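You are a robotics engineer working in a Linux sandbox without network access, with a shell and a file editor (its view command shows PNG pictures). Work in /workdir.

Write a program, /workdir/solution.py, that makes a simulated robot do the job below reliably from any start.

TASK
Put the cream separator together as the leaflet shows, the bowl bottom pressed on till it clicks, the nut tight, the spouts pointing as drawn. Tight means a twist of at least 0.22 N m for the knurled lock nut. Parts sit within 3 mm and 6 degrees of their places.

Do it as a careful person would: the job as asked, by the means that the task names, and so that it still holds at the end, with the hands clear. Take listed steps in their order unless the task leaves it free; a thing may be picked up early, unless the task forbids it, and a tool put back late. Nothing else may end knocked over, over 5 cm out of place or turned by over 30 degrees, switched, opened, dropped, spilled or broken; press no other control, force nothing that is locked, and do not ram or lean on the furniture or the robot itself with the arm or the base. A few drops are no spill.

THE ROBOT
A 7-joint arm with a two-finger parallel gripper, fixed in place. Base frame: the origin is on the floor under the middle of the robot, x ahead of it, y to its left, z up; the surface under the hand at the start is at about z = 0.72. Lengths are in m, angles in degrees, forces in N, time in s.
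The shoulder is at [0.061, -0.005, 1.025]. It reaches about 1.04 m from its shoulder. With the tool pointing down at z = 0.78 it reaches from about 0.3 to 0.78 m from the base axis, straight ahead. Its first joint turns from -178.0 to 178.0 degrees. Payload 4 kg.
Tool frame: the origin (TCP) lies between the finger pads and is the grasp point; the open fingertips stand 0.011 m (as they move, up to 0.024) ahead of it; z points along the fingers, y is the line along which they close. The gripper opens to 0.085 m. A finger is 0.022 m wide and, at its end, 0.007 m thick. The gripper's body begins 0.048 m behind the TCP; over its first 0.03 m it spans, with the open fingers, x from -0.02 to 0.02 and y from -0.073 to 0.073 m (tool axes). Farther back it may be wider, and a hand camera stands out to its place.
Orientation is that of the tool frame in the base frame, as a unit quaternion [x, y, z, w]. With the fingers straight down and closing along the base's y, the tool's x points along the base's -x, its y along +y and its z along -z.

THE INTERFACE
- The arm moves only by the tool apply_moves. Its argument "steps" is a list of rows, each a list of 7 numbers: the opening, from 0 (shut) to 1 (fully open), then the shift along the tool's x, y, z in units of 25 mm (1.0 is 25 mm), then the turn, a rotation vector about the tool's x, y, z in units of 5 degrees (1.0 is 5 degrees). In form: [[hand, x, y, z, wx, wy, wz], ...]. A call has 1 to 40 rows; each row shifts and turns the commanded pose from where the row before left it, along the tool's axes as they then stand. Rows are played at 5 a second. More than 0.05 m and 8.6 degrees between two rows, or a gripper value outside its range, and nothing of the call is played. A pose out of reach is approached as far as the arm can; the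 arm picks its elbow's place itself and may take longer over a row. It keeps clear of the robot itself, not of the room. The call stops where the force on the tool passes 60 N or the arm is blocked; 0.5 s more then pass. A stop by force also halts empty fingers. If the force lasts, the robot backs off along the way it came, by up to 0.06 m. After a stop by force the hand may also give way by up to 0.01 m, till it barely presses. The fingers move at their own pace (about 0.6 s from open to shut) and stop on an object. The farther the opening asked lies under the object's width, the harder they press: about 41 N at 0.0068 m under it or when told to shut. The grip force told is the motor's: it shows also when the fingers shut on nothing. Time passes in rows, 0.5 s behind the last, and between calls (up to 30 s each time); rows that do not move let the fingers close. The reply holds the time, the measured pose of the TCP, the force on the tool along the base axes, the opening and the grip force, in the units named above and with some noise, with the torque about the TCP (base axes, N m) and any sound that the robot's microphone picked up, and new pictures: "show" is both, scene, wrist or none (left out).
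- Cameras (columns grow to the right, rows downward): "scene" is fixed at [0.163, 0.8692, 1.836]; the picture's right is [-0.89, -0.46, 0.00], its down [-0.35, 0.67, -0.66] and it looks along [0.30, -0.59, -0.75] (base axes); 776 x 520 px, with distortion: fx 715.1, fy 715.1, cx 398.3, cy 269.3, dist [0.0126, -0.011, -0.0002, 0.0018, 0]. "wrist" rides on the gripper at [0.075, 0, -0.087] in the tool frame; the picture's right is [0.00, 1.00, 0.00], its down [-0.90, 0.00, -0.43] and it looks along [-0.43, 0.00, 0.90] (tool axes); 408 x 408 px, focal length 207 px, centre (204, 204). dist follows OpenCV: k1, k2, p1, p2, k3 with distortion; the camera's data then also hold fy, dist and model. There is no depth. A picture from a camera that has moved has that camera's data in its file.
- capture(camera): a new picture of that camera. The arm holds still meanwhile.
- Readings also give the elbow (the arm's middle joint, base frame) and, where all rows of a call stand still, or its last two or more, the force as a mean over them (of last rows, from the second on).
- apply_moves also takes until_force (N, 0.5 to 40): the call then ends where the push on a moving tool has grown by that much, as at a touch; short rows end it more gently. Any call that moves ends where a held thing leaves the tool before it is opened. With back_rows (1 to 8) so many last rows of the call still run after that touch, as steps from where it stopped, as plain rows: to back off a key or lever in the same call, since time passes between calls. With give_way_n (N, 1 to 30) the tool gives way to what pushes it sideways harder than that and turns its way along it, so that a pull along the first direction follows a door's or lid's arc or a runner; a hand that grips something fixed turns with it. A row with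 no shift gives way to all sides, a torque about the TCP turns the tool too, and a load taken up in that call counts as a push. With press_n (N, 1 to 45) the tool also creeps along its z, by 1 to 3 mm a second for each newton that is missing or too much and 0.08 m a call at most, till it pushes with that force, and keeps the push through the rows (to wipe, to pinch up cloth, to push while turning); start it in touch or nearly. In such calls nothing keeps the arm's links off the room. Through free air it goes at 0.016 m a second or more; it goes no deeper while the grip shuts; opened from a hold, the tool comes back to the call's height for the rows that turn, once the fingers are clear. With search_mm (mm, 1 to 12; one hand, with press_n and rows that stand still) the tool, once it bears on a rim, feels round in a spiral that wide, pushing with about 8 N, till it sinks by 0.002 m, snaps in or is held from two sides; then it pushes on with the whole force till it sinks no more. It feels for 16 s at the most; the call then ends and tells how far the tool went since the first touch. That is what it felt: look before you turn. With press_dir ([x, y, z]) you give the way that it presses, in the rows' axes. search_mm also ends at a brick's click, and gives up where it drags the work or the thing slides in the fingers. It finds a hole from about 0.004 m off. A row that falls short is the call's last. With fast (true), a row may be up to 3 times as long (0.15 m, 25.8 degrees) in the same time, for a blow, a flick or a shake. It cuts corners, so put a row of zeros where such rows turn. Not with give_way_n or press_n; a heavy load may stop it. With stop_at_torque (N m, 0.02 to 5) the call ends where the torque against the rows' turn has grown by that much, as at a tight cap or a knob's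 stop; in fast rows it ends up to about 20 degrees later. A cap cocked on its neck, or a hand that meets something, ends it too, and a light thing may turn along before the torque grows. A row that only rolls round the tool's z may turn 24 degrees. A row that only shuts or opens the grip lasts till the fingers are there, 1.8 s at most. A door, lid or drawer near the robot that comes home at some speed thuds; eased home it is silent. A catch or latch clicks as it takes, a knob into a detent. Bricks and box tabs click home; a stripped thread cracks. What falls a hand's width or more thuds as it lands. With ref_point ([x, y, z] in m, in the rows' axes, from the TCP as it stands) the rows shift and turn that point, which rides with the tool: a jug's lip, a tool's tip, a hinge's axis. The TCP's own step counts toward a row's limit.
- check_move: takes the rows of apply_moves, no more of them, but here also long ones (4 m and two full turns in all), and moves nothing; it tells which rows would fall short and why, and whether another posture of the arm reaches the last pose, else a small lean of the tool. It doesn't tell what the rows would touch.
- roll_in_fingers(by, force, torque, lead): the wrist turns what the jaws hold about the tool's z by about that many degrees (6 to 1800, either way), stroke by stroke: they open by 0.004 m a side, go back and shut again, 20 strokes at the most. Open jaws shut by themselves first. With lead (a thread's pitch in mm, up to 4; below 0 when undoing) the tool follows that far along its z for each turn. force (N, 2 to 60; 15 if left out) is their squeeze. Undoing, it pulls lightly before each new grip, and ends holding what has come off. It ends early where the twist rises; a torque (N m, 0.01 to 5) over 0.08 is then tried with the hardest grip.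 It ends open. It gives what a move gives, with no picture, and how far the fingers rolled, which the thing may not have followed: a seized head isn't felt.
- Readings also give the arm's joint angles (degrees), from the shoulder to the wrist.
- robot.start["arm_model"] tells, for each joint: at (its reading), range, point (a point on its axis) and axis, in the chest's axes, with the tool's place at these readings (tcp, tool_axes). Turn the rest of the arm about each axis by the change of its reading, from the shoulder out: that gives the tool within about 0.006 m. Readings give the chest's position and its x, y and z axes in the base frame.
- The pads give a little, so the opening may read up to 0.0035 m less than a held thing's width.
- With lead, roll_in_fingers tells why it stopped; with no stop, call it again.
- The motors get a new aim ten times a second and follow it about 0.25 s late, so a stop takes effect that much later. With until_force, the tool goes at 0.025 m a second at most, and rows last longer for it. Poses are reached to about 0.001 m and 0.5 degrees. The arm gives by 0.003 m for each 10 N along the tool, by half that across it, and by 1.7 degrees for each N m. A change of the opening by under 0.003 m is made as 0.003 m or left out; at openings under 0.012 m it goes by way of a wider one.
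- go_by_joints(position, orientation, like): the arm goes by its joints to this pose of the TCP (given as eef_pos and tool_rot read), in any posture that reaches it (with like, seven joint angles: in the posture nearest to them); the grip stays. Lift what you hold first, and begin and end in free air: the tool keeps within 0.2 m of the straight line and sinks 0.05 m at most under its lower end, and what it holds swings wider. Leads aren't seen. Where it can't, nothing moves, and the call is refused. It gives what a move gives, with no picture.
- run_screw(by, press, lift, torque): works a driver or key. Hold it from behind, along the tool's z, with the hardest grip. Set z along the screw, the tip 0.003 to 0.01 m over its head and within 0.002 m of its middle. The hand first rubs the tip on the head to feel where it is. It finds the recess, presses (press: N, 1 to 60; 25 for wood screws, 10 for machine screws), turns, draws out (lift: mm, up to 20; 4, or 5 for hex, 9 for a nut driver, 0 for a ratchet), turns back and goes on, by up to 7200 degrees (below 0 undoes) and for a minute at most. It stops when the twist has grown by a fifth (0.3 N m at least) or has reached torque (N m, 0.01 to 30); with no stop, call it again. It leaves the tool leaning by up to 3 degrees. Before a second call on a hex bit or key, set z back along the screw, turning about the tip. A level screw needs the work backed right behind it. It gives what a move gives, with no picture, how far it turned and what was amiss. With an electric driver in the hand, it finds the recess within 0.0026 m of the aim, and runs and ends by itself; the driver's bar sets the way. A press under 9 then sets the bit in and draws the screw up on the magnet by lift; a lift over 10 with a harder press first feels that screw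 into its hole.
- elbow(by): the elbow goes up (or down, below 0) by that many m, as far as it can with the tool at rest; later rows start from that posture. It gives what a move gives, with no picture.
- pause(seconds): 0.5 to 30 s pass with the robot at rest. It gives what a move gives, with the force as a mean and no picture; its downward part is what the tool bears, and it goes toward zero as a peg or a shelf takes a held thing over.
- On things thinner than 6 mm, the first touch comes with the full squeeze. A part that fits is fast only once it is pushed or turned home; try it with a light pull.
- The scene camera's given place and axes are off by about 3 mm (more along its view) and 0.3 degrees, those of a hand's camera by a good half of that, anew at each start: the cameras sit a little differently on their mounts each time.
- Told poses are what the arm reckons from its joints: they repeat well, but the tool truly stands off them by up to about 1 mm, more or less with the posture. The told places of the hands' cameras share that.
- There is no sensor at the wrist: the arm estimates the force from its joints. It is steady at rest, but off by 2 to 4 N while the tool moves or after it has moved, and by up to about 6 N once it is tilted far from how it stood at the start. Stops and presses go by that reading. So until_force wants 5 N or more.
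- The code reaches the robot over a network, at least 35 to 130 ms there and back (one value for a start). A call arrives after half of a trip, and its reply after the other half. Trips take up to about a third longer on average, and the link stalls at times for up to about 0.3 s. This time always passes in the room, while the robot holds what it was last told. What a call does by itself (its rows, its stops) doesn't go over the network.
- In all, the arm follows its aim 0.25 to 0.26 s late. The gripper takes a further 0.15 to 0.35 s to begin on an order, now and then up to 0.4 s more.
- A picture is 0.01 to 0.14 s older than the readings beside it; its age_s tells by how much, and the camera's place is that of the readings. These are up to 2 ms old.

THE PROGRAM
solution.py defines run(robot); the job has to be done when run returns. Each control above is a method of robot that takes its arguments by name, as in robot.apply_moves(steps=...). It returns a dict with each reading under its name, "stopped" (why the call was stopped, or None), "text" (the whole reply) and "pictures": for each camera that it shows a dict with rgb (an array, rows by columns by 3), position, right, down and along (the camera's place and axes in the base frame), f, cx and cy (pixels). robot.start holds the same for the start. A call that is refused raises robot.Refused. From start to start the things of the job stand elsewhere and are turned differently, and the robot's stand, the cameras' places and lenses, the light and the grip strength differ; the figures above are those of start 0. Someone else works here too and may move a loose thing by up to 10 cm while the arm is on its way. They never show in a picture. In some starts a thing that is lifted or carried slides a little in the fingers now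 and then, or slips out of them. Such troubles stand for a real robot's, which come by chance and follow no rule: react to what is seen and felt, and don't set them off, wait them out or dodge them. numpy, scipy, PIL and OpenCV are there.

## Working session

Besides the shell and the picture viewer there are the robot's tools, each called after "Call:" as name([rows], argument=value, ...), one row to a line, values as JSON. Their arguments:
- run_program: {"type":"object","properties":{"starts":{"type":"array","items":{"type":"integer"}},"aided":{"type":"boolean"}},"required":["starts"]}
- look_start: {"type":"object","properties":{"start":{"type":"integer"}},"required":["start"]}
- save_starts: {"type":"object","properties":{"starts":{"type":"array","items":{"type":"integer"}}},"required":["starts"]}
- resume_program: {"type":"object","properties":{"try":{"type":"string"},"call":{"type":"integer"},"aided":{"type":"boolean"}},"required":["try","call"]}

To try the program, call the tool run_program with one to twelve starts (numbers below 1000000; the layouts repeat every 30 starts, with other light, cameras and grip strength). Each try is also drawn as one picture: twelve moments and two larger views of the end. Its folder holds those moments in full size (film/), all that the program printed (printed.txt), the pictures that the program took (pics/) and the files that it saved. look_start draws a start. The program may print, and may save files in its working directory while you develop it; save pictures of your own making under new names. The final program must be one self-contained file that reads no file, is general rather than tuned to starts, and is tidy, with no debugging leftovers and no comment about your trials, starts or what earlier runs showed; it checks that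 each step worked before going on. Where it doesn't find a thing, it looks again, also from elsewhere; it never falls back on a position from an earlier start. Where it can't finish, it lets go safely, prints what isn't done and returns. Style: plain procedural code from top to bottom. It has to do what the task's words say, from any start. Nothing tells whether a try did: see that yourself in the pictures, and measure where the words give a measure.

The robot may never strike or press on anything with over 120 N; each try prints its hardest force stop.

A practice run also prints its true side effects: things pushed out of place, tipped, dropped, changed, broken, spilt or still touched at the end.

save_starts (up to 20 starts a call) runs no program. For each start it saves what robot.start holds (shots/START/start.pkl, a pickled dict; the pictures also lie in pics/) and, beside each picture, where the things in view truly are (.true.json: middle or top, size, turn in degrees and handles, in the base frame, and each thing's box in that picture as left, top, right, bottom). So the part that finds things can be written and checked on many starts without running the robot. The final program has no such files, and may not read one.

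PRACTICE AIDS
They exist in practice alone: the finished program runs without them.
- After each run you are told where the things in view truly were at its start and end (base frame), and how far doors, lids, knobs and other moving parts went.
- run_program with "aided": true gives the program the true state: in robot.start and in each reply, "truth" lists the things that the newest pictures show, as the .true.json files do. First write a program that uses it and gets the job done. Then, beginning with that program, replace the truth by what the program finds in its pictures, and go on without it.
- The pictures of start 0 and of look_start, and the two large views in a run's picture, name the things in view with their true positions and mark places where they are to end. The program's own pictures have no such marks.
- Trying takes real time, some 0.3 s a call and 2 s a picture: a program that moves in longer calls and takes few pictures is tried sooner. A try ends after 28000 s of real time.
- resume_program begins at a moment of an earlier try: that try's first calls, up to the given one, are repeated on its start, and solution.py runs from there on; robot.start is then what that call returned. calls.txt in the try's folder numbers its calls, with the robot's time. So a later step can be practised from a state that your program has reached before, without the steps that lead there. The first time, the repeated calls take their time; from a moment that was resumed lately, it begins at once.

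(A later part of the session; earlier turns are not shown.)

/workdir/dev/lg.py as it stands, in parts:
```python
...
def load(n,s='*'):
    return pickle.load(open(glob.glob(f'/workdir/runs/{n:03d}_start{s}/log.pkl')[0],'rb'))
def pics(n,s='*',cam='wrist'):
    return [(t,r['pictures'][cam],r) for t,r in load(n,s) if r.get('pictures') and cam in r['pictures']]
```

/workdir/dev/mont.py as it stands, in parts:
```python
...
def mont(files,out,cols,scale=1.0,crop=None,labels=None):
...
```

```bash
cd /workdir/dev; cat src/a_head.py src/b_shapes.py src/c_geom.py
```

```text
"""Assembles the cream separator as its leaflet shows.

Every part is described by its turned profile. The parts are found by fitting
their edges to pictures, taken in the order of the leaflet, measured in the
hand, set down by feel, and checked in their seats before the next one follows.
"""
import cv2
import numpy as np
from scipy.ndimage import maximum_filter
from scipy.optimize import least_squares
from scipy.spatial.transform import Rotation

MM = 0.001
UP = np.array([0.0, 0.0, 1.0])
TABLE = 0.72
TRAY = 0.007

# The parts, in mm from the middle of their feet. "solid" is the cross-section (radius, height),
# "rims" are circular edges (radius, height), "walls" are cylinders (radius, from, to), "lines"
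# are straight edges, and "tints" are circles (radius, height) of a known colour. The first rim
# is the one that is searched for.
PARTS = {
    "base": dict(
        solid=[(0, 0), (56, 0), (51, 78), (43.5, 78), (43.5, 86), (4, 86), (4, 100), (0, 100)],
        rims=[(51, 78), (43.3, 86), (43.5, 78), (3, 100), (4, 86)], walls=[(4, 87, 98)],
        lines=[((-66, -74, 7), (66, -74, 7)), ((-66, 74, 7), (66, 74, 7)),
               ((-66, -74, 7), (-66, 74, 7)), ((66, -74, 7), (66, 74, 7))],
        tints=[(20, 86, "red"), (35, 86, "red")]),
    "bowl bottom": dict(
        solid=[(0, 0), (30, 0), (30, 7), (14, 19), (7.5, 19), (7.5, 72), (4, 72), (4, 40), (0, 40)],
        rims=[(30, 7), (14, 19), (4, 72), (7, 71.5)], walls=[(7.5, 22, 70)],
        tints=[(22, 13, "steel"), (2, 72, "dark")]),
    "rubber ring": dict(
        solid=[(26.5, 1), (28.5, 0), (30.5, 1), (30.5, 3), (28.5, 4), (26.5, 3)],
        rims=[(30.5, 2), (26.5, 2)],
        tints=[(28.5, 3, "red")]),
    "cone disc": dict(
        solid=[(8.25, 8.5), (25, 0), (25, 2), (8.25, 10.5)],
        rims=[(24.8, 1.5), (8.25, 10.5)],
        tints=[(17, 6, "steel"), (3, 14, "green")]),
    "top disc": dict(
        solid=[(8.25, 8.5), (25, 0), (25, 2), (11, 10), (11, 21), (8.25, 21)],
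        rims=[(24.8, 1.5), (8.25, 21), (11, 21)], walls=[(11, 11, 20)],
        tints=[(18, 6, "white"), (9.7, 21, "white")]),
    "bowl hood": dict(
        solid=[(27, 0), (30, 0), (30, 26), (15, 39), (15, 46), (11.3, 46), (11.3, 37), (27, 24)],
        rims=[(29.8, 26), (11.3, 46), (15, 45.5), (30, 0)], walls=[(30, 1, 25)],
        tints=[(22, 33, "steel"), (5, 46, "dark")]),
    "lock nut": dict(
        solid=[(7.5, 0), (16, 0), (16, 12), (7.5, 12)],
        rims=[(15.8, 11), (7.5, 12), (16, 1)], walls=[(16, 1, 11)],
        tints=[(11.5, 12, "brass"), (3, 12, "dark")]),
    "skim milk spout": dict(
        solid=[(44.5, 0), (48.5, 0), (48.5, 53), (55, 53), (55, 77), (51, 77), (51, 61), (36, 61),
               (26.5, 74), (22.8, 74), (34, 57), (44.5, 57)],
        rims=[(55, 77), (51, 77), (22.8, 74), (26.5, 74), (48.5, 0), (55, 53)],
        walls=[(55, 54, 76), (48.5, 1, 52)],
        lines=[((57, -13, 70), (121, -9, 58)), ((57, 13, 70), (121, 9, 58))],
        tints=[(43, 61, "blue"), (53, 77, "blue"), (10, 74, "dark")]),
    "cream spout": dict(
        solid=[(46, 0), (50, 0), (50, 5), (55, 5), (55, 29), (51, 29), (51, 11), (35, 11), (22.5, 24.5),
               (18.5, 24.5), (33, 7), (46, 7)],
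        rims=[(55, 29), (51, 29), (18.5, 24.5), (22.5, 24.5), (35, 11), (55, 5)], walls=[(55, 6, 28)],
        lines=[((57, -10, 22), (121, -6, 10)), ((57, 10, 22), (121, 6, 10))],
        tints=[(43, 11, "yellow"), (28, 18, "yellow")]),
    "float chamber": dict(
        solid=[(2, 0), (50, 0), (50, 5), (55, 5), (55, 35), (51, 35), (51, 10), (33, 10), (33, 14),
               (30, 14), (30, 10), (2, 10)],
        rims=[(55, 35), (51, 35), (2.2, 10), (30, 10), (55, 5)], walls=[(55, 6, 34)],
        tints=[(15, 10, "white"), (53, 35, "white")]),
    "float": dict(
        solid=[(0, 0), (28, 0), (28, 14), (8, 15), (8, 17), (0, 17)],
        rims=[(27.6, 14), (28, 0.5)], walls=[(28, 1, 13)],
        tints=[(18, 15, "orange"), (4, 17, "orange")]),
    "milk tank": dict(
        solid=[(4, 0), (50, 0), (50, 5), (58, 6), (75, 30), (79.5, 82), (75.5, 82), (71, 31), (55, 10), (4, 10)],
        rims=[(79.5, 82), (75.5, 82), (5, 12)],
        tints=[(77.5, 82, "steel"), (30, 10, "steel")]),
    "tap pin": dict(
        solid=[(0, 0), (4, 0), (4, 12), (10, 13), (10, 15), (4, 20), (4, 79), (10, 80), (10, 97), (0, 97)],
        rims=[(9.8, 96), (10, 80), (10, 14)], walls=[(10, 81, 95), (4, 22, 78)],
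        tints=[(5, 97, "dark")]),
}

def rot(vector):
    return cv2.Rodrigues(np.asarray(vector, float))[0]


def rot_z(degrees):
    return rot(UP * np.radians(degrees))


def rotvec(matrix):
    return Rotation.from_matrix(matrix).as_rotvec()


def pose(position=(0, 0, 0), axes=np.eye(3)):
    frame = np.eye(4)
    frame[:3, :3], frame[:3, 3] = axes, position
    return frame


def inverse(frame):
    return pose(-frame[:3, :3].T @ frame[:3, 3], frame[:3, :3].T)


def apply(frame, points):
    return points @ frame[:3, :3].T + frame[:3, 3]


def shifted(frame, by):
    return pose(frame[:3, 3] + by, frame[:3, :3])


def wrap(degrees):
    return (degrees + 180) % 360 - 180


def heading(frame):
    return np.degrees(np.arctan2(frame[1, 0] - frame[0, 1], frame[0, 0] + frame[1, 1]))


def lean(frame):
    return np.degrees(np.arccos(np.clip(frame[2, 2], -1, 1)))


def apart(a, b):
    return np.linalg.norm(a[:2, 3] - b[:2, 3])


def circle(radius, height, count):
    angle = np.linspace(0, 2 * np.pi, count, endpoint=False)
    return np.c_[radius * np.cos(angle), radius * np.sin(angle), np.full(count, height)]


def fingertip(width):
    """How far the fingertips stand ahead of the TCP at this opening."""
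    return np.sqrt(0.0571 ** 2 - (width / 2 - 0.0049) ** 2) - 0.0325


def hand_boxes(width):
    """Pads, finger links and body of the gripper as boxes (low and high corner) in the tool frame."""
    tip, gap = fingertip(width), width / 2
    boxes = [((-0.02, -0.073, -0.1), (0.02, 0.073, -0.053))]
    for half, near, far, back, front in ((0.0112, 0, 0.0075, 0.042, 0), (0.0112, 0, 0.015, 0.05, 0.022),
                                         (0.0135, 0.005, 0.036, 0.075, 0.046)):
        boxes.append(((-half, gap + near, tip - back), (half, gap + far, tip - front)))
        boxes.append(((-half, -gap - far, tip - back), (half, -gap - near, tip - front)))
    return np.array(boxes)
```

```bash
cd /workdir/dev; cat src/d_vision.py vis.py lg.py
```

```text
def prepare_parts():
    """Adds to each part its size, a raster of its cross-section and points along its edges."""
    for part in PARTS.values():
        solid = np.array(part["solid"], float)
        part["radius"], part["height"] = solid.max(0) * MM
        raster = np.zeros((300, 200), np.uint8)
        cv2.fillPoly(raster, [np.int32(np.round(solid * 2 + [0, 4]))], 1)
        part["raster"] = cv2.erode(raster, np.ones((3, 3), np.uint8)) > 0
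        points, along = [], []
        for radius, height in part["rims"]:
            ring = circle(radius, height, int(np.clip(2.4 * radius, 16, 96)))
            points.append(ring)
            along.append(np.cross(UP, ring) / radius)
        for a, b in np.array(part.get("lines", []), float):
            length = np.linalg.norm(b - a)
            points.append(np.linspace(a, b, int(np.clip(length / 3, 5, 30)))[1:-1])
            along.append(np.tile((b - a) / length, (len(points[-1]), 1)))
        part["edge"] = np.concatenate([np.full(len(p), i) for i, p in enumerate(points)])
        part["points"], part["along"] = np.vstack(points) * MM, np.vstack(along)


def make_view(picture, tool=None, width=None):
    """A picture with its camera; a wrist picture also has the hand that hides part of it."""
    axes = np.array([picture["right"], picture["down"], picture["along"]], float).T
    rgb = np.asarray(picture["rgb"], np.float32) / 255
    tone = cv2.GaussianBlur(np.sqrt(rgb + 0.03), (0, 0), 0.7)
    return dict(told=pose(picture["position"], Rotation.from_matrix(axes).as_matrix()), tool=tool, width=width,
                rgb=rgb, dx=cv2.Scharr(tone, -1, 1, 0) / 32, dy=cv2.Scharr(tone, -1, 0, 1) / 32,
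                focal=np.array([picture["f"], picture.get("fy", picture["f"])]),
                centre=np.array([picture["cx"], picture["cy"]]) - 0.5, dist=picture.get("dist"))


def camera(view):
    return view["told"] if view["tool"] is None else view["told"] @ STATE["mount"]


def project(view, points):
    local = apply(inverse(camera(view)), points)
    xy = local[..., :2] / np.maximum(local[..., 2:], 0.01)
    if view["dist"] is not None:
        k1, k2, p1, p2, k3 = view["dist"]
        x, y = np.clip(xy[..., 0], -2, 2), np.clip(xy[..., 1], -2, 2)
        r2 = x * x + y * y
        gain = 1 + r2 * (k1 + r2 * (k2 + r2 * k3))
        xy = np.stack([x * gain + 2 * p1 * x * y + p2 * (r2 + 2 * x * x),
                       y * gain + 2 * p2 * x * y + p1 * (r2 + 2 * y * y)], -1)
    return xy * view["focal"] + view["centre"]


def sample(image, pixels):
    return cv2.remap(image, pixels.astype(np.float32), None, cv2.INTER_LINEAR, borderMode=cv2.BORDER_REPLICATE)


def behind_part(name, frame, points, eye):
    """Which points the part, standing at this frame, hides from the eye."""
    part = PARTS[name]
    start = apply(inverse(frame), points)
    way = apply(inverse(frame), eye) - start
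    way /= np.linalg.norm(way, axis=1, keepdims=True)
    middle = ((UP * part["height"] / 2 - start) * way).sum(1)
    size = np.hypot(part["radius"], part["height"] / 2)
    first, last = np.maximum(middle - size, 1.5 * MM), np.maximum(middle + size, 1.5 * MM)
    steps = first[:, None] + (last - first)[:, None] * np.linspace(0, 1, 48) ** 1.5
    ray = start[:, None] + way[:, None] * steps[..., None]
    column = np.minimum(np.hypot(ray[..., 0], ray[..., 1]) * 2000 + 0.5, 199).astype(int)
    row = np.clip(ray[..., 2] * 2000 + 4.5, 0, 299).astype(int)
    return part["raster"][row, column].any(1)


def in_sight(view, points):
    """Which points lie in the picture and are not hidden by the gripper."""
    pixels = project(view, points)
    rows, columns = view["rgb"].shape[:2]
    free = (pixels > 3).all(1) & (pixels < [columns - 4, rows - 4]).all(1)
    if view["tool"] is None:
        return free
    eye = apply(inverse(view["tool"]), camera(view)[:3, 3])
    way = apply(inverse(view["tool"]), points) - eye + 1e-9
    for low, high in hand_boxes(view["width"]):
        a, b = (low - 1.2 * MM - eye) / way, (high + 1.2 * MM - eye) / way
        free &= np.minimum(a, b).max(1) > np.minimum(np.maximum(a, b).min(1), 1)
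    return free & (pixels[:, 1] < 0.8 * rows)


def visible_edges(name, frame, view, cover=()):
    """Points on the part's edges and outline that this view shows, their directions and edge numbers."""
    part = PARTS[name]
    eye = camera(view)[:3, 3]
    x, y, _ = apply(inverse(frame), eye)
    points, along, edge = [part["points"]], [part["along"]], [part["edge"]]
    for number, (radius, low, high) in enumerate(part.get("walls", [])):
        if np.hypot(x, y) > 1.3 * radius * MM:
            heights = np.linspace(low, high, int((high - low) / 3) + 2)
            for side in (-1, 1):
                angle = np.arctan2(y, x) + side * np.arccos(radius * MM / np.hypot(x, y))
                points.append((np.outer(heights, UP) + radius * np.array([np.cos(angle), np.sin(angle), 0])) * MM)
                along.append(np.tile(UP, (len(heights), 1)))
                edge.append(np.full(len(heights), -1 - number))
    points, along, edge = np.vstack(points), np.vstack(along), np.concatenate(edge)
    world = apply(frame, points)
    free = in_sight(view, world)
    for other, place in [(name, frame), *cover]:
        if free.any():
            free[free] = ~behind_part(other, place, world[free], eye)
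    return points[free], along[free], edge[free]


def edge_profiles(name, frame, view, offsets, cover):
    """The edge strength across each visible edge point, and how the point moves with the part's pose."""
    points, along, edge = visible_edges(name, frame, view, cover)
    if len(points) < 8:
        return None
    world = apply(frame, points)
    pixels = project(view, world)
    tangent = project(view, apply(frame, points + along * 1e-4)) - pixels
    tangent /= np.linalg.norm(tangent, axis=1, keepdims=True) + 1e-12
    normal = tangent[:, ::-1] * [1, -1]
    across = pixels[:, None] + normal[:, None] * offsets[:, None]
    dx, dy = sample(view["dx"], across), sample(view["dy"], across)
    crossing = np.linalg.norm(dx * normal[:, None, :1] + dy * normal[:, None, 1:], axis=2)
    running = np.linalg.norm(dx * tangent[:, None, :1] + dy * tangent[:, None, 1:], axis=2)
    slope = np.stack([((project(view, world + step) - pixels) * normal).sum(1) for step in np.eye(3) * 1e-4], 1) * 1e4
    arm = world - apply(frame, UP * PARTS[name]["height"] / 2)
    return dict(points=points, edge=edge, pixels=pixels, normal=normal, crossing=crossing, view=view,
                strength=np.maximum(crossing - 1.5 * running, 0), slope=np.c_[slope, np.cross(arm, slope)])


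def moved(name, frame, change):
    middle = apply(frame, UP * PARTS[name]["height"] / 2)
    turn = rot(change[3:])
    return pose(middle + change[:3] + turn @ (frame[:3, 3] - middle), turn @ frame[:3, :3])


def nearest_edges(profile, offsets):
    """For each point the offset in pixels of the nearest edge, and the trust in it."""
    crossing = profile["crossing"]
    peak = np.zeros(crossing.shape, bool)
    peak[:, 1:-1] = (crossing[:, 1:-1] >= crossing[:, :-2]) & (crossing[:, 1:-1] > crossing[:, 2:])
    trust = peak * profile["strength"] / (profile["strength"] + FAINT)
    best = np.clip((trust * np.exp(-offsets ** 2 / 3)).argmax(1), 1, len(offsets) - 2)
    rows = np.arange(len(best))
    before, at, after = crossing[rows, best - 1], crossing[rows, best], crossing[rows, best + 1]
    between = np.clip(0.5 * (before - after) / np.minimum(before - 2 * at + after, -1e-9), -0.5, 0.5)
    return offsets[best] + between * (offsets[1] - offsets[0]), trust[rows, best]


def fit(name, guess, views, shift=3, rise=2, tilt=2, spin=0, cover=()):
    """Fits the part to the views from a guess that is off by about so many mm and degrees.

    Gives the pose, the share of its visible edges that the pictures bear out, and the matched edges.
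    """
    spread = np.r_[np.array([shift, shift, rise]) * MM, np.radians([tilt, tilt, spin])] + 1e-6
    random = np.random.default_rng(0)
    frame, total = guess, np.zeros(6)
    for scale in (1.0, 0.3):
        offsets = np.arange(-14, 14.1, 0.5)
        profiles = [p for p in (edge_profiles(name, frame, view, offsets, cover) for view in views) if p]
        if not profiles:
            return guess, 0.0, []
        strength = np.vstack([p["strength"] for p in profiles])
        slope = np.vstack([p["slope"] for p in profiles])
        keep = random.permutation(len(slope))[:500]
        strength, slope = strength[keep] / (strength[keep] + 2 * FAINT), slope[keep]
        mean, sigma = np.zeros(6), spread * scale
        for blur in (2.5, 2, 1.5, 1, 0.5)[0 if scale == 1 else 2:]:
            table = cv2.GaussianBlur(strength, (0, 1), blur * scale ** 0.5)
            trials = mean + sigma * random.normal(size=(400, 6))
            trials[0] = mean
            index = np.clip(np.rint(trials @ slope.T * 2) + len(offsets) // 2, 0, len(offsets) - 1).astype(int)
            merit = table[np.arange(len(slope)), index].mean(1) - 0.004 * (((total + trials) / spread) ** 2).sum(1)
            best = trials[np.argsort(-merit)[:20]]
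            mean, sigma = best[:6].mean(0), best.std(0) + 0.05 * spread * scale
        frame, total = moved(name, frame, mean), total + mean
    offsets = np.arange(-2.5, 2.6, 0.5)
    for _ in range(3):
        profiles = [p for p in (edge_profiles(name, frame, view, offsets, cover) for view in views) if p]
        if not profiles:
            return guess, 0.0, []
        for profile in profiles:
            profile["miss"], profile["trust"] = nearest_edges(profile, offsets)
        slope, miss, trust = (np.concatenate([p[key] for p in profiles]) for key in ("slope", "miss", "trust"))
        change = np.zeros(6)
        for _ in range(4):
            weight = trust / (1 + ((miss - slope @ change) / 0.6) ** 2)
            change = np.linalg.solve(slope.T @ (slope * weight[:, None]) + np.diag(spread ** -2),
                                     slope.T @ (weight * miss) - total / spread ** 2)
        frame, total = moved(name, frame, change), total + change
    return frame, float(np.mean(trust * np.exp(-(miss - slope @ change) ** 2))), profiles


def calibrate(base, views):
    """Finds how the wrist camera sits on its mount from views of the base; gives the base's pose."""
    for shift in (3, 1):
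        matches = [p for view in views for p in fit("base", base, [view], shift, 1, 0.3, 2)[2]]

        def misfit(x):
            STATE["mount"] = pose(x[:3] * MM, rot(x[3:6] * MM))
            frame = pose(base[:3, 3] + x[6:9] * MM, rot_z(x[9]) @ base[:3, :3])
            errors = [np.sqrt(p["trust"]) * (((project(p["view"], apply(frame, p["points"])) - p["pixels"])
                                              * p["normal"]).sum(1) - p["miss"]) for p in matches]
            return np.concatenate(errors + [x[:3] / 2, x[3:6] / 3])

        x = least_squares(misfit, np.zeros(10), loss="soft_l1", f_scale=0.5).x
        misfit(x)
        base = pose(base[:3, 3] + x[6:9] * MM, rot_z(x[9]) @ base[:3, :3])
    return base


import glob,pickle,sys
STATE={};FAINT=0.01
for f in ('a_head','b_shapes','c_geom','d_vision','e_find'):
    try: exec(compile(open(f'/workdir/dev/src/{f}.py').read(),f,'exec'))
    except FileNotFoundError: pass
STATE['mount']=np.eye(4); prepare_parts()
from lg import *; from mont import mont
def V(r,cam='wrist'):
    if cam=='scene': return make_view(r['pictures'][cam])
    return make_view(r['pictures'][cam],pose(r['eef_pos'],Rotation.from_quat(r['tool_rot']).as_matrix()),r['width'])
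NM={'separator base':'base'}
def tpose(t):
    n=NM.get(t['name'],t['name']);c=np.array(t['centre']);y=t['yaw']-90
    if 'spout' in n: c=c-0.0335*np.array([np.cos(np.radians(y)),np.sin(np.radians(y)),0])
    return n,pose(c-UP*PARTS[n]['height']/2,rot_z(y))
def truths(log):
    T={}
    for _,r in log:
        for t in r.get('truth',[]): T[(t['name'],tuple(t['centre']))]=t
    return [tpose(t)+(t,) for t in T.values()]
def show(name,frame,view,size=300,cover=(),zoom=1.25,label=None,extra=()):
    part=PARTS[name];ctr=apply(frame,UP*part['height']/2);p=project(view,ctr[None])[0]
    d=apply(inverse(camera(view)),ctr)[2];h=max(part['radius'],part['height']/2)*view['focal'][0]/max(d,0.03)*zoom;s=size/(2*h)
    M=np.array([[s,0,size/2-s*p[0]],[0,s,size/2-s*p[1]]])
    im=cv2.warpAffine(np.uint8(255*view['rgb'][:,:,::-1]**0.8),M,(size,size),flags=cv2.INTER_CUBIC)
    for (n,f),col in zip([(name,frame),*extra],[(0,255,0),(255,0,255),(0,255,255)]):
        pts=visible_edges(n,f,view,cover)[0]
        if len(pts):
            for u in project(view,apply(f,pts))*s+M[:,2]: cv2.circle(im,(int(u[0]*16),int(u[1]*16)),14,col,-1,cv2.LINE_AA,4)
    if label: cv2.putText(im,label,(3,14),0,0.45,(0,255,255),1)
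    return im
def fmt(f): return f"({f[0,3]*1000:.1f},{f[1,3]*1000:.1f},{f[2,3]*1000:.1f}) l{lean(f):.1f} h{heading(f):.1f}"
import pickle,glob
def load(n,s='*'):
    return pickle.load(open(glob.glob(f'/workdir/runs/{n:03d}_start{s}/log.pkl')[0],'rb'))
def pics(n,s='*',cam='wrist'):
    return [(t,r['pictures'][cam],r) for t,r in load(n,s) if r.get('pictures') and cam in r['pictures']]
```

```bash
cd /workdir/dev; cat xlib.py kin.py ex4.py; cat geo.py mont.py
```

```text
import numpy as np, pickle, cv2
from scipy.spatial.transform import Rotation as Rot
S={}
CAM_P=np.array([0.075,0,-0.087])
CAM_R=np.array([[0,1,0],[-0.9025,0,-0.4308],[-0.4308,0,0.9025]])
def init(robot):
    S['robot']=robot; S['log']=[]; S['grip']=1.0; note(robot.start)
    S['p']=np.array(robot.start['eef_pos']); S['R']=Rot.from_quat(robot.start['tool_rot']).as_matrix()
def note(r,tag=''):
    S['r']=r; S['log'].append((tag,{k:v for k,v in r.items()}))
    return r
def dump(name='log.pkl'):
    pickle.dump(S['log'],open(name,'wb'))
def meas():
    r=S['r']; return np.array(r['eef_pos']),Rot.from_quat(r['tool_rot']).as_matrix()
def down(yaw=0,tilt=0):
    return Rot.from_euler('z',yaw,degrees=True).as_matrix()@Rot.from_euler('y',-tilt,degrees=True).as_matrix()@np.diag([-1.,1,-1])
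def rows(p0,R0,p1,R1,g,step=0.04,ang=8.0):
    w=Rot.from_matrix(R0.T@R1).as_rotvec()
    n=max(1,int(np.ceil(max(np.linalg.norm(p1-p0)/step,np.degrees(np.linalg.norm(w))/ang))))
    out=[];R=R0
    for i in range(n):
        out.append([g]+list(R.T@(p1-p0)/n/0.025)+list(np.degrees(w)/n/5))
        R=R@Rot.from_rotvec(w/n).as_matrix()
    return [[float(x) for x in r] for r in out]
def go(p,R=None,g=None,tag='',step=0.04,still=0,frm='meas',**kw):
    p0,R0=meas() if frm=='meas' else (S['p'],S['R'])
    p=np.array(p,float); R=S['R'] if R is None else R
    if g is not None: S['grip']=g
    rs=rows(p0,R0,p,R,S['grip'],step)+[[S['grip'],0,0,0,0,0,0]]*still
    while rs:
        k=dict(kw)
        if len(rs)>40: k.pop('show',None)
        r=note(S['robot'].apply_moves(steps=rs[:40],**k),tag); rs=rs[40:]
        if r['stopped']: break
    S['p']=p;S['R']=R
    pm,Rm=meas()
    print(tag,'t',r['t'],'err',np.round((pm-p)*1000,1),'aerr',np.round(np.degrees(Rot.from_matrix(Rm@R.T).as_rotvec()),2),'F',r['ft_force'],'w',r['width'],r['gripper_force'],'stop',r['stopped'],'q',r['joint angles'])
    return r
def cam_pose(target,along,dist,rollyaw=None):
    along=np.array(along,float);along/=np.linalg.norm(along)
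    right=np.cross([0,0,1.],along) if rollyaw is None else np.array([-np.sin(np.radians(rollyaw)),np.cos(np.radians(rollyaw)),0])
    right-=along*(right@along); right/=np.linalg.norm(right)
    dn=np.cross(along,right)
    R=np.array([right,dn,along]).T@CAM_R
    R=Rot.from_matrix(R).as_matrix()
    return np.array(target)-along*dist-R@CAM_P,R
def rotm(v):
    return cv2.Rodrigues(np.asarray(v,float))[0]
def fk(q):
    m=S['arm']; R=np.eye(3); t=np.zeros(3); ax=[]; pts=[]
    for i in range(7):
        a=np.array(m['axis'][i]); a=a/np.linalg.norm(a); p=np.array(m['point'][i])
        ax.append(R@a); pts.append(R@p+t)
        Ri=rotm(a*np.radians(q[i]-m['at'][i]))
        t=t+R@(p-Ri@p); R=R@Ri
    c=S['chest']
    return R@np.array(m['tcp'])+t+c, R@np.array(m['tool_axes']).T, np.array(ax), np.array(pts)+c
def ik(p,R,q=None):
    if q is None: q=np.array([np.degrees(np.arctan2(p[1],p[0]-0.06)),40,0,70,0,60,0.])
    q=np.array(q,float)
    for it in range(80):
        pp,RR,ax,pts=fk(q)
        e=np.r_[p-pp,0.3*Rot.from_matrix(R@RR.T).as_rotvec()]
        if np.linalg.norm(e)<1e-4: return q
        J=np.r_[np.cross(ax,pp-pts).T,0.3*ax.T]; J[:,2]=0
        d=np.degrees(J.T@np.linalg.solve(J@J.T+1e-4*np.eye(6),e))
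        q=q+d*min(1,25/np.abs(d).max())
    return None
def jgo(p,R,tag=''):
    q=ik(np.array(p,float),R)
    r=note(S['robot'].go_by_joints(position=[float(x) for x in p],orientation=[float(x) for x in Rot.from_matrix(R).as_quat()],like=[float(x) for x in q]),tag)
    S['p']=np.array(p,float);S['R']=R
    pm,Rm=meas()
    print(tag,'J t',r['t'],'err',np.round((pm-p)*1000,1),'aerr',np.round(np.degrees(Rot.from_matrix(Rm@R.T).as_rotvec()),2),'q',r['joint angles'],np.round(q,1),'fk',np.round((fk(r['joint angles'])[0]-pm)*1000,1))
    return r
def init2(robot):
    init(robot); S['arm']=robot.start['arm_model']; S['chest']=np.array(robot.start['chest position'])
def out(p,yaw=0,tilt=0):
    az=np.degrees(np.arctan2(p[1],p[0]-0.06))
    return Rot.from_euler('z',az,degrees=True).as_matrix()@Rot.from_euler('y',-tilt,degrees=True).as_matrix()@Rot.from_euler('z',yaw+180,degrees=True).as_matrix()@np.diag([-1.,1,-1])
def run(robot):
    init2(robot)
    t=[t for t in robot.start['truth'] if t['name']=='separator base'][0]
    b=np.array(t['centre']);a=np.radians(t['yaw']+90);back=np.array([np.cos(a),np.sin(a),0]);left=np.array([-np.sin(a),np.cos(a),0])
    p=np.array([b[0],b[1],1.0])
    jgo(p,out(p,0,0),'j')
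    go(p,S['R'],frm='cmd',tag='first',show='both')
    p=np.array([b[0],b[1],0.86]);go(p,out(p,0,0),frm='cmd',tag='cal0',show='wrist',still=1)
    for n in (6,-12):
        r=note(robot.apply_moves(steps=[[1,0,0,0,0,0,4*np.sign(n)]]*abs(n)+[[1,0,0,0,0,0,0]],show='wrist'),f'cal{n}');print(r['joint angles'])
    r=note(robot.apply_moves(steps=[[1,0,0,0,0,0,4]]*6),'x')
    go(p+[0,0,0.14],frm='cmd')
    for u,v,t in ((-0.06,-0.12,15),(-0.06,-0.36,15),(0.13,-0.28,25),(0.13,0.05,25),(0.13,0.38,25),(-0.06,0.40,15),(-0.06,0.16,15)):
        p=b+back*u+left*v;p[2]=1.0
        d=p[:2]-[0.06,0];r=np.linalg.norm(d);ex=max(0,r-0.04-0.68)
        p[:2]=[0.06,0]+d/r*(r-0.04-ex)
        go(p,out(p,0,t+np.degrees(np.arctan(ex/0.38))),frm='cmd',tag=f'sv{u}_{v}',show='wrist',still=1)
    dump()
import numpy as np,cv2,pickle,json
def cam_R(c): return np.array([c['right'],c['down'],c['along']],float)
def rays(c,px):
    px=np.asarray(px,float).reshape(-1,1,2)
    K=np.array([[c['f'],0,c['cx']],[0,c.get('fy',c['f']),c['cy']],[0,0,1]])
    d=np.array(c.get('dist',np.zeros(5)),float)
    n=cv2.undistortPoints(px,K,d).reshape(-1,2)
    return np.c_[n,np.ones(len(n))]@cam_R(c)
def onz(c,px,z):
    r=rays(c,px);p=np.array(c['position'])
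    return p+r*((z-p[2])/r[:,2])[:,None]
def proj(c,P):
    q=(np.asarray(P,float).reshape(-1,3)-np.array(c['position']))@cam_R(c).T
    x=q[:,0]/q[:,2];y=q[:,1]/q[:,2]
    if 'dist' in c:
        k1,k2,p1,p2,k3=c['dist'];r2=x*x+y*y;g=1+k1*r2+k2*r2*r2+k3*r2**3
        x,y=x*g+2*p1*x*y+p2*(r2+2*x*x),y*g+p1*(r2+2*y*y)+2*p2*x*y
    return np.c_[c['f']*x+c['cx'],c.get('fy',c['f'])*y+c['cy']]
def start(s): return pickle.load(open(f'/workdir/shots/{s}/start.pkl','rb'))
def truth(s):
    th={}
    for c in ('scene','wrist'):
        for t in json.load(open(f'/workdir/shots/{s}/pics/000_{c}.true.json'))['things']:
            th[(t['name'],tuple(t['centre']))]=t
    return list(th.values())
import sys,cv2,numpy as np
def mont(files,out,cols,scale=1.0,crop=None,labels=None):
    ims=[]
    for i,f in enumerate(files):
        im=cv2.imread(f) if isinstance(f,str) else f
        if crop: im=im[crop[1]:crop[3],crop[0]:crop[2]]
        im=cv2.resize(im,None,fx=scale,fy=scale,interpolation=cv2.INTER_CUBIC if scale>1 else cv2.INTER_AREA)
        if labels: cv2.putText(im,str(labels[i]),(5,18),0,0.6,(0,255,255),2)
        ims.append(im)
    h=max(i.shape[0] for i in ims);w=max(i.shape[1] for i in ims)
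    rows=(len(ims)+cols-1)//cols
    o=np.zeros((rows*h,cols*w,3),np.uint8)
    for i,im in enumerate(ims):
        o[i//cols*h:i//cols*h+im.shape[0],i%cols*w:i%cols*w+im.shape[1]]=im
    cv2.imwrite(out,o)
```

View /workdir/start0/pics/000_scene.png

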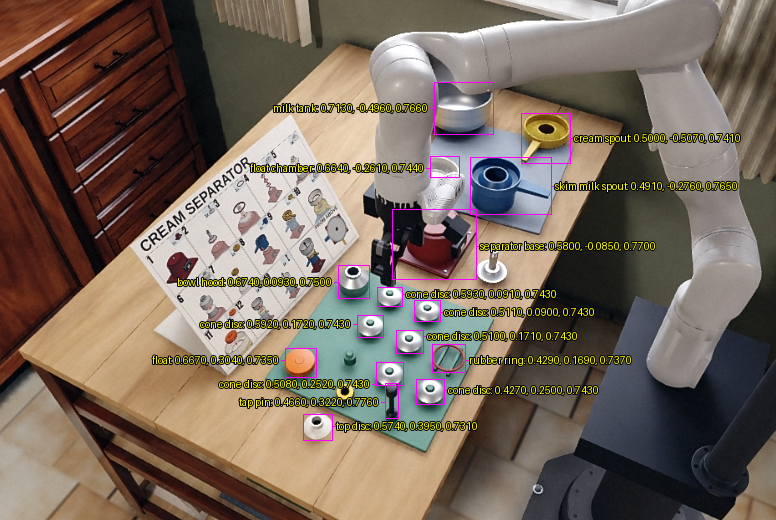

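```bash
cd /workdir; ls runs/008_start6 runs/008_start6/*/ runs/005_start0/pics; cat dev/leaf.py; ls pics; cat shots/0/pics/000_scene.true.json | head -c 2500
```

```text
runs/005_start0/pics:
000_scene.json
000_scene.png
000_wrist.json
000_wrist.png
003_wrist.json
003_wrist.png
007_wrist.json
007_wrist.png
011_wrist.json
011_wrist.png
015_wrist.json
015_wrist.png
019_wrist.json
019_wrist.png
023_wrist.json
023_wrist.png
027_wrist.json
027_wrist.png
030_wrist.json
030_wrist.png
034_wrist.json
034_wrist.png
038_wrist.json
038_wrist.png
042_wrist.json
042_wrist.png
046_wrist.json
046_wrist.png
050_wrist.json
050_wrist.png
054_wrist.json
054_wrist.png
058_wrist.json
058_wrist.png
062_wrist.json
062_wrist.png
066_wrist.json
066_wrist.png
071_wrist.json
071_wrist.png
074_wrist.json
074_wrist.png
078_wrist.json
078_wrist.png
082_wrist.json
082_wrist.png
086_wrist.json
086_wrist.png
090_wrist.json
090_wrist.png
093_wrist.json
093_wrist.png
097_wrist.json
097_wrist.png
101_wrist.json
101_wrist.png
104_wrist.json
104_wrist.png
108_wrist.json
108_wrist.png
112_wrist.json
112_wrist.png
115_wrist.json
115_wrist.png
119_wrist.json
119_wrist.png
123_wrist.json
123_wrist.png
126_wrist.json
126_wrist.png
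130_wrist.json
130_wrist.png
133_wrist.json
133_wrist.png
137_wrist.json
137_wrist.png
140_wrist.json
140_wrist.png
143_wrist.json
143_wrist.png
147_wrist.json
147_wrist.png
150_wrist.json
150_wrist.png
153_wrist.json
153_wrist.png
156_wrist.json
156_wrist.png

runs/008_start6:
calls.txt
film
film.png
log.pkl
pics
printed.txt
solution.py

runs/008_start6/film/:
00_0s.png
01_8s.png
02_8s.png
03_9s.png
04_9s.png
05_16s.png
06_16s.png
07_23s.png
08_23s.png
09_30s.png
10_30s.png
11_34s.png

runs/008_start6/pics/:
000_scene.json
000_scene.png
000_wrist.json
000_wrist.png
003_scene.json
003_scene.png
003_wrist.json
003_wrist.png
004_wrist.json
004_wrist.png
005_wrist.json
005_wrist.png
006_wrist.json
006_wrist.png
010_wrist.json
010_wrist.png
011_wrist.json
011_wrist.png
013_wrist.json
013_wrist.png
014_wrist.json
014_wrist.png
015_wrist.json
015_wrist.png
017_wrist.json
017_wrist.png
018_wrist.json
018_wrist.png
from geo import *
from mont import *
ref=start(3)['pictures']['scene']['rgb']
# reference corners in start 3 picture via SIFT to start 27 etc.
sift=cv2.SIFT_create()
def feats(im):
    g=cv2.resize(cv2.cvtColor(im,cv2.COLOR_RGB2GRAY),None,fx=2,fy=2,interpolation=cv2.INTER_CUBIC)
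    g=cv2.createCLAHE(3,(8,8)).apply(g)
    return sift.detectAndCompute(g,None)
c0=start(0)['pictures']['scene']
a=np.array([0.777,0.376,0.72]);b=np.array([0.731,-0.044,0.72]);ta=np.array([0.95,0.339,0.958])
corn=np.float32([(131,242),(291,116),(360,238),(226,376)])
W,H=840,594
def rect(im,corn): return cv2.warpPerspective(im,cv2.getPerspectiveTransform(np.float32(corn),np.float32([(0,0),(W,0),(W,H),(0,H)])),(W,H),flags=cv2.INTER_CUBIC)
R0=rect(c0['rgb'],corn)
k0,d0=sift.detectAndCompute(cv2.cvtColor(R0,cv2.COLOR_RGB2GRAY),None)
outs=[]
for s in range(30):
    c=start(s)['pictures']['scene'];base=[t for t in truth(s) if t['name']=='separator base'][0]
    th=np.radians(base['yaw']+90);Rz=np.array([[np.cos(th),-np.sin(th),0],[np.sin(th),np.cos(th),0],[0,0,1]])
    P=(np.array([ta,ta+b-a,b,a])-[0.58,-0.085,0.77])@Rz.T+base['centre']
    px=proj(c,P); 
    ctr=px.mean(0); px2=ctr+(px-ctr)*1.3
    R1=rect(c['rgb'],px2)
    k,d=sift.detectAndCompute(cv2.createCLAHE(2,(4,4)).apply(cv2.cvtColor(R1,cv2.COLOR_RGB2GRAY)),None)
    m=[x for x,y in cv2.BFMatcher().knnMatch(d,d0,k=2) if x.distance<0.85*y.distance]
    Hm,inl=cv2.findHomography(np.float32([k[x.queryIdx].pt for x in m]),np.float32([k0[x.trainIdx].pt for x in m]),cv2.RANSAC,5)
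    o=cv2.warpPerspective(R1,Hm,(W,H))
    outs.append(o[400:,490:,::-1].copy())
mont(outs,'m2.png',6,0.9,None,list(range(30)))
{"time_s": 0.0, "things": [{"name": "separator base", "centre": [0.58, -0.085, 0.77], "size": [0.148, 0.132, 0.1], "yaw": -90.0, "tilt": 0, "foot_top_z": [0.72, 0.82], "box": [392, 209, 476, 279]}, {"name": "rubber ring", "centre": [0.429, 0.169, 0.737], "size": [0.061, 0.061, 0.004], "yaw": -89.0, "tilt": 0, "foot_top_z": [0.735, 0.739], "box": [432, 344, 465, 372]}, {"name": "cone disc", "centre": [0.427, 0.25, 0.743], "size": [0.05, 0.05, 0.011], "yaw": -89.0, "tilt": 0, "foot_top_z": [0.738, 0.748], "box": [416, 379, 444, 404]}, {"name": "cone disc", "centre": [0.511, 0.09, 0.743], "size": [0.05, 0.05, 0.011], "yaw": -89.0, "tilt": 0, "foot_top_z": [0.738, 0.748], "box": [414, 300, 440, 321]}, {"name": "cone disc", "centre": [0.51, 0.171, 0.743], "size": [0.05, 0.05, 0.011], "yaw": -89.0, "tilt": 0, "foot_top_z": [0.738, 0.748], "box": [396, 330, 423, 353]}, {"name": "cone disc", "centre": [0.508, 0.252, 0.743], "size": [0.05, 0.05, 0.011], "yaw": -89.0, "tilt": 0, "foot_top_z": [0.738, 0.748], "box": [376, 362, 403, 385]}, {"name": "cone disc", "centre": [0.593, 0.091, 0.743], "size": [0.05, 0.05, 0.011], "yaw": -89.0, "tilt": 0, "foot_top_z": [0.738, 0.748], "box": [377, 287, 402, 306]}, {"name": "cone disc", "centre": [0.592, 0.172, 0.743], "size": [0.05, 0.05, 0.011], "yaw": -89.0, "tilt": 0, "foot_top_z": [0.738, 0.748], "box": [357, 315, 383, 337]}, {"name": "top disc", "centre": [0.574, 0.395, 0.731], "size": [0.05, 0.05, 0.021], "yaw": 178.0, "tilt": 0, "foot_top_z": [0.72, 0.741], "box": [303, 414, 332, 440]}, {"name": "bowl hood", "centre": [0.674, 0.093, 0.75], "size": [0.06, 0.06, 0.046], "yaw": -89.0, "tilt": 0, "foot_top_z": [0.727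, 0.772], "box": [338, 265, 369, 298]}, {"name": "skim milk spout", "centre": [0.491, -0.276, 0.765], "size": [0.11, 0.177, 0.077], "yaw": -85.0, "tilt": 0, "foot_top_z": [0.727, 0.804], "box": [470, 157, 551, 214]}, {"name": "cream spout", "centre": [0.5, -0.507, 0.741], "size": [0.11, 0.177, 0.029], "yaw": 175.0, "tilt": 0, "foot_top_z": [0.727, 0.756], "box": [521, 113, 570, 163]}, {"name": "float chamber", "centre": [0.664, -0.261, 0.744], "size": [0.11, 0.11, 0.035], "yaw": -85.0, "tilt": 0, "foot_top_z": [0.727, 0.762], "box": [430, 156, 459, 177]}, {"name": "float", "centre": [0.667, 0.304, 0.735], "size": [0.056, 0.056, 0.017], "yaw": 106.0, "tilt": 0, "foot_top_z": [0.727, 0.744], "box": [285, 348, 316, 377]}, {"name": "milk tank", "centre": [0.713, -0.496, 0.766], "size": [0.159, 0.159, 0.082], "yaw": 
```

```bash
cd /workdir/dev; cat > t3.py <<'E'
from vis import *
for s in (0,1,2,3,4,5,6,8,10,12,13,14):
    log=load(8,s)
    last={}
    print('start',s)
    for tag,r in log:
        for t in r.get('truth',[]):
            n=t['name']
            if n=='cone disc': continue
            c=np.array(t['centre'])
            if n in last and np.linalg.norm(last[n]-c)>0.002: print('   ',tag,r['t'],n,last[n],c,t['yaw'],'tcp',r['eef_pos'])
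            last[n]=c
E
python3 t3.py; cat ../runs/008_start6/calls.txt
```

```text
start 0
start 1
start 2
start 3
start 4
start 5
start 6
    cal0 10.1 separator base [0.53  0.015 0.77 ] [ 0.588 -0.002  0.77 ] -86.0 tcp [0.5296, 0.0148, 0.8599]
    cal6 12.2 separator base [ 0.588 -0.002  0.77 ] [ 0.605 -0.007  0.77 ] -86.0 tcp [0.5296, 0.0151, 0.8597]
start 8
start 10
start 12
start 13
start 14
1 7.8 s go_by_joints
2 8.5 s apply_moves
3 10.1 s apply_moves
4 12.2 s apply_moves
5 15.8 s apply_moves
6 17.7 s apply_moves
7 19.2 s apply_moves
8 20.7 s apply_moves
9 22.8 s apply_moves
10 24.7 s apply_moves
11 27.2 s apply_moves
12 29.7 s apply_moves
13 31.6 s apply_moves
14 33.6 s apply_moves
```

View /workdir/runs/008_start6/film.png

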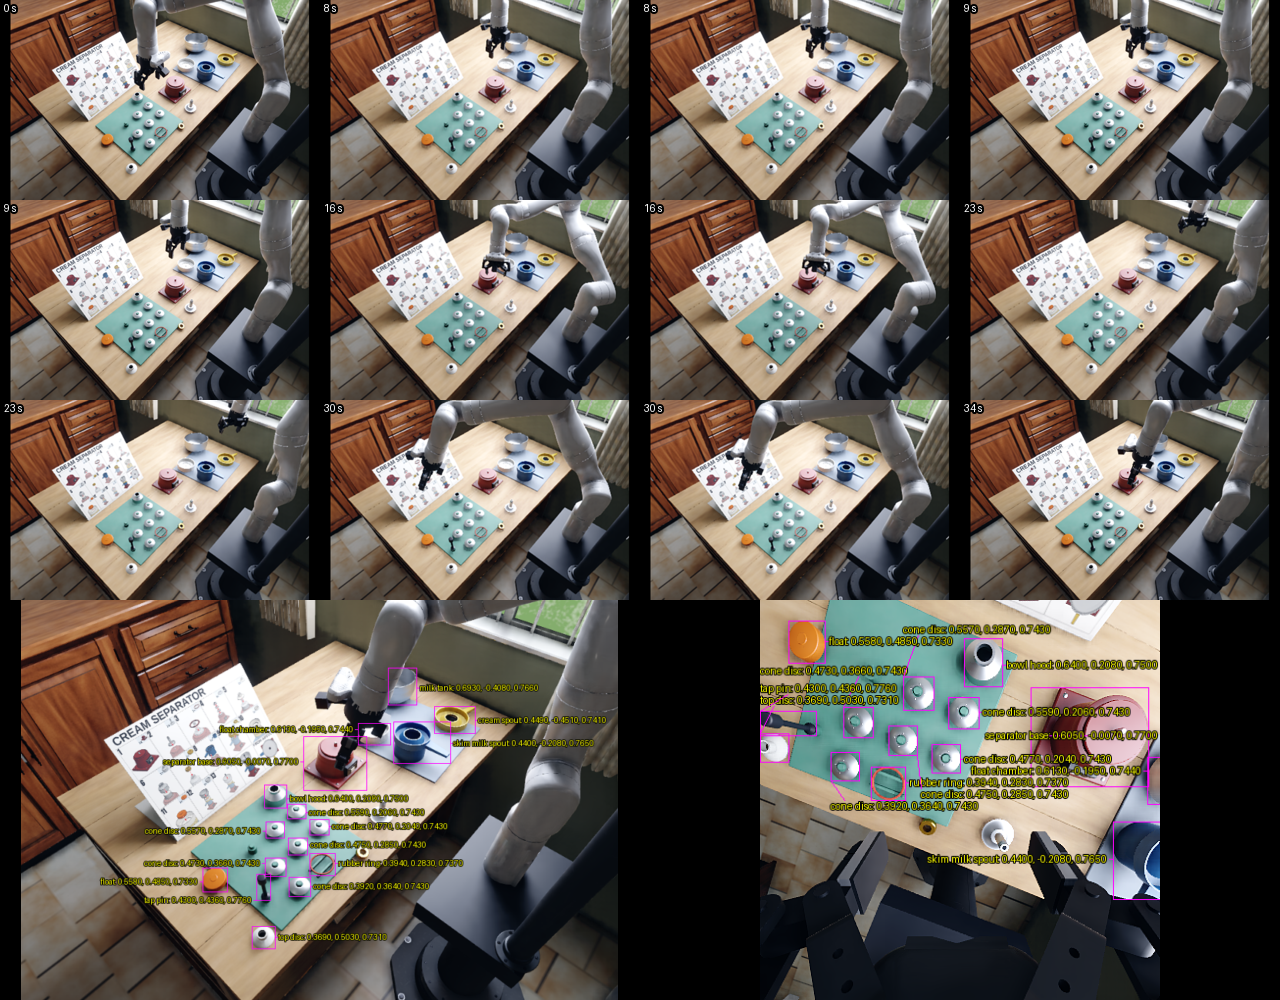

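```bash
cd /workdir/dev
python3 - <<'E'
from vis import *
P=pics(8,4)
mont([p[1]['rgb'][:,:,::-1].copy() for p in P],'m1.png',4,1.0,None,[p[0] for p in P])
E
```

```text
(no output)
```

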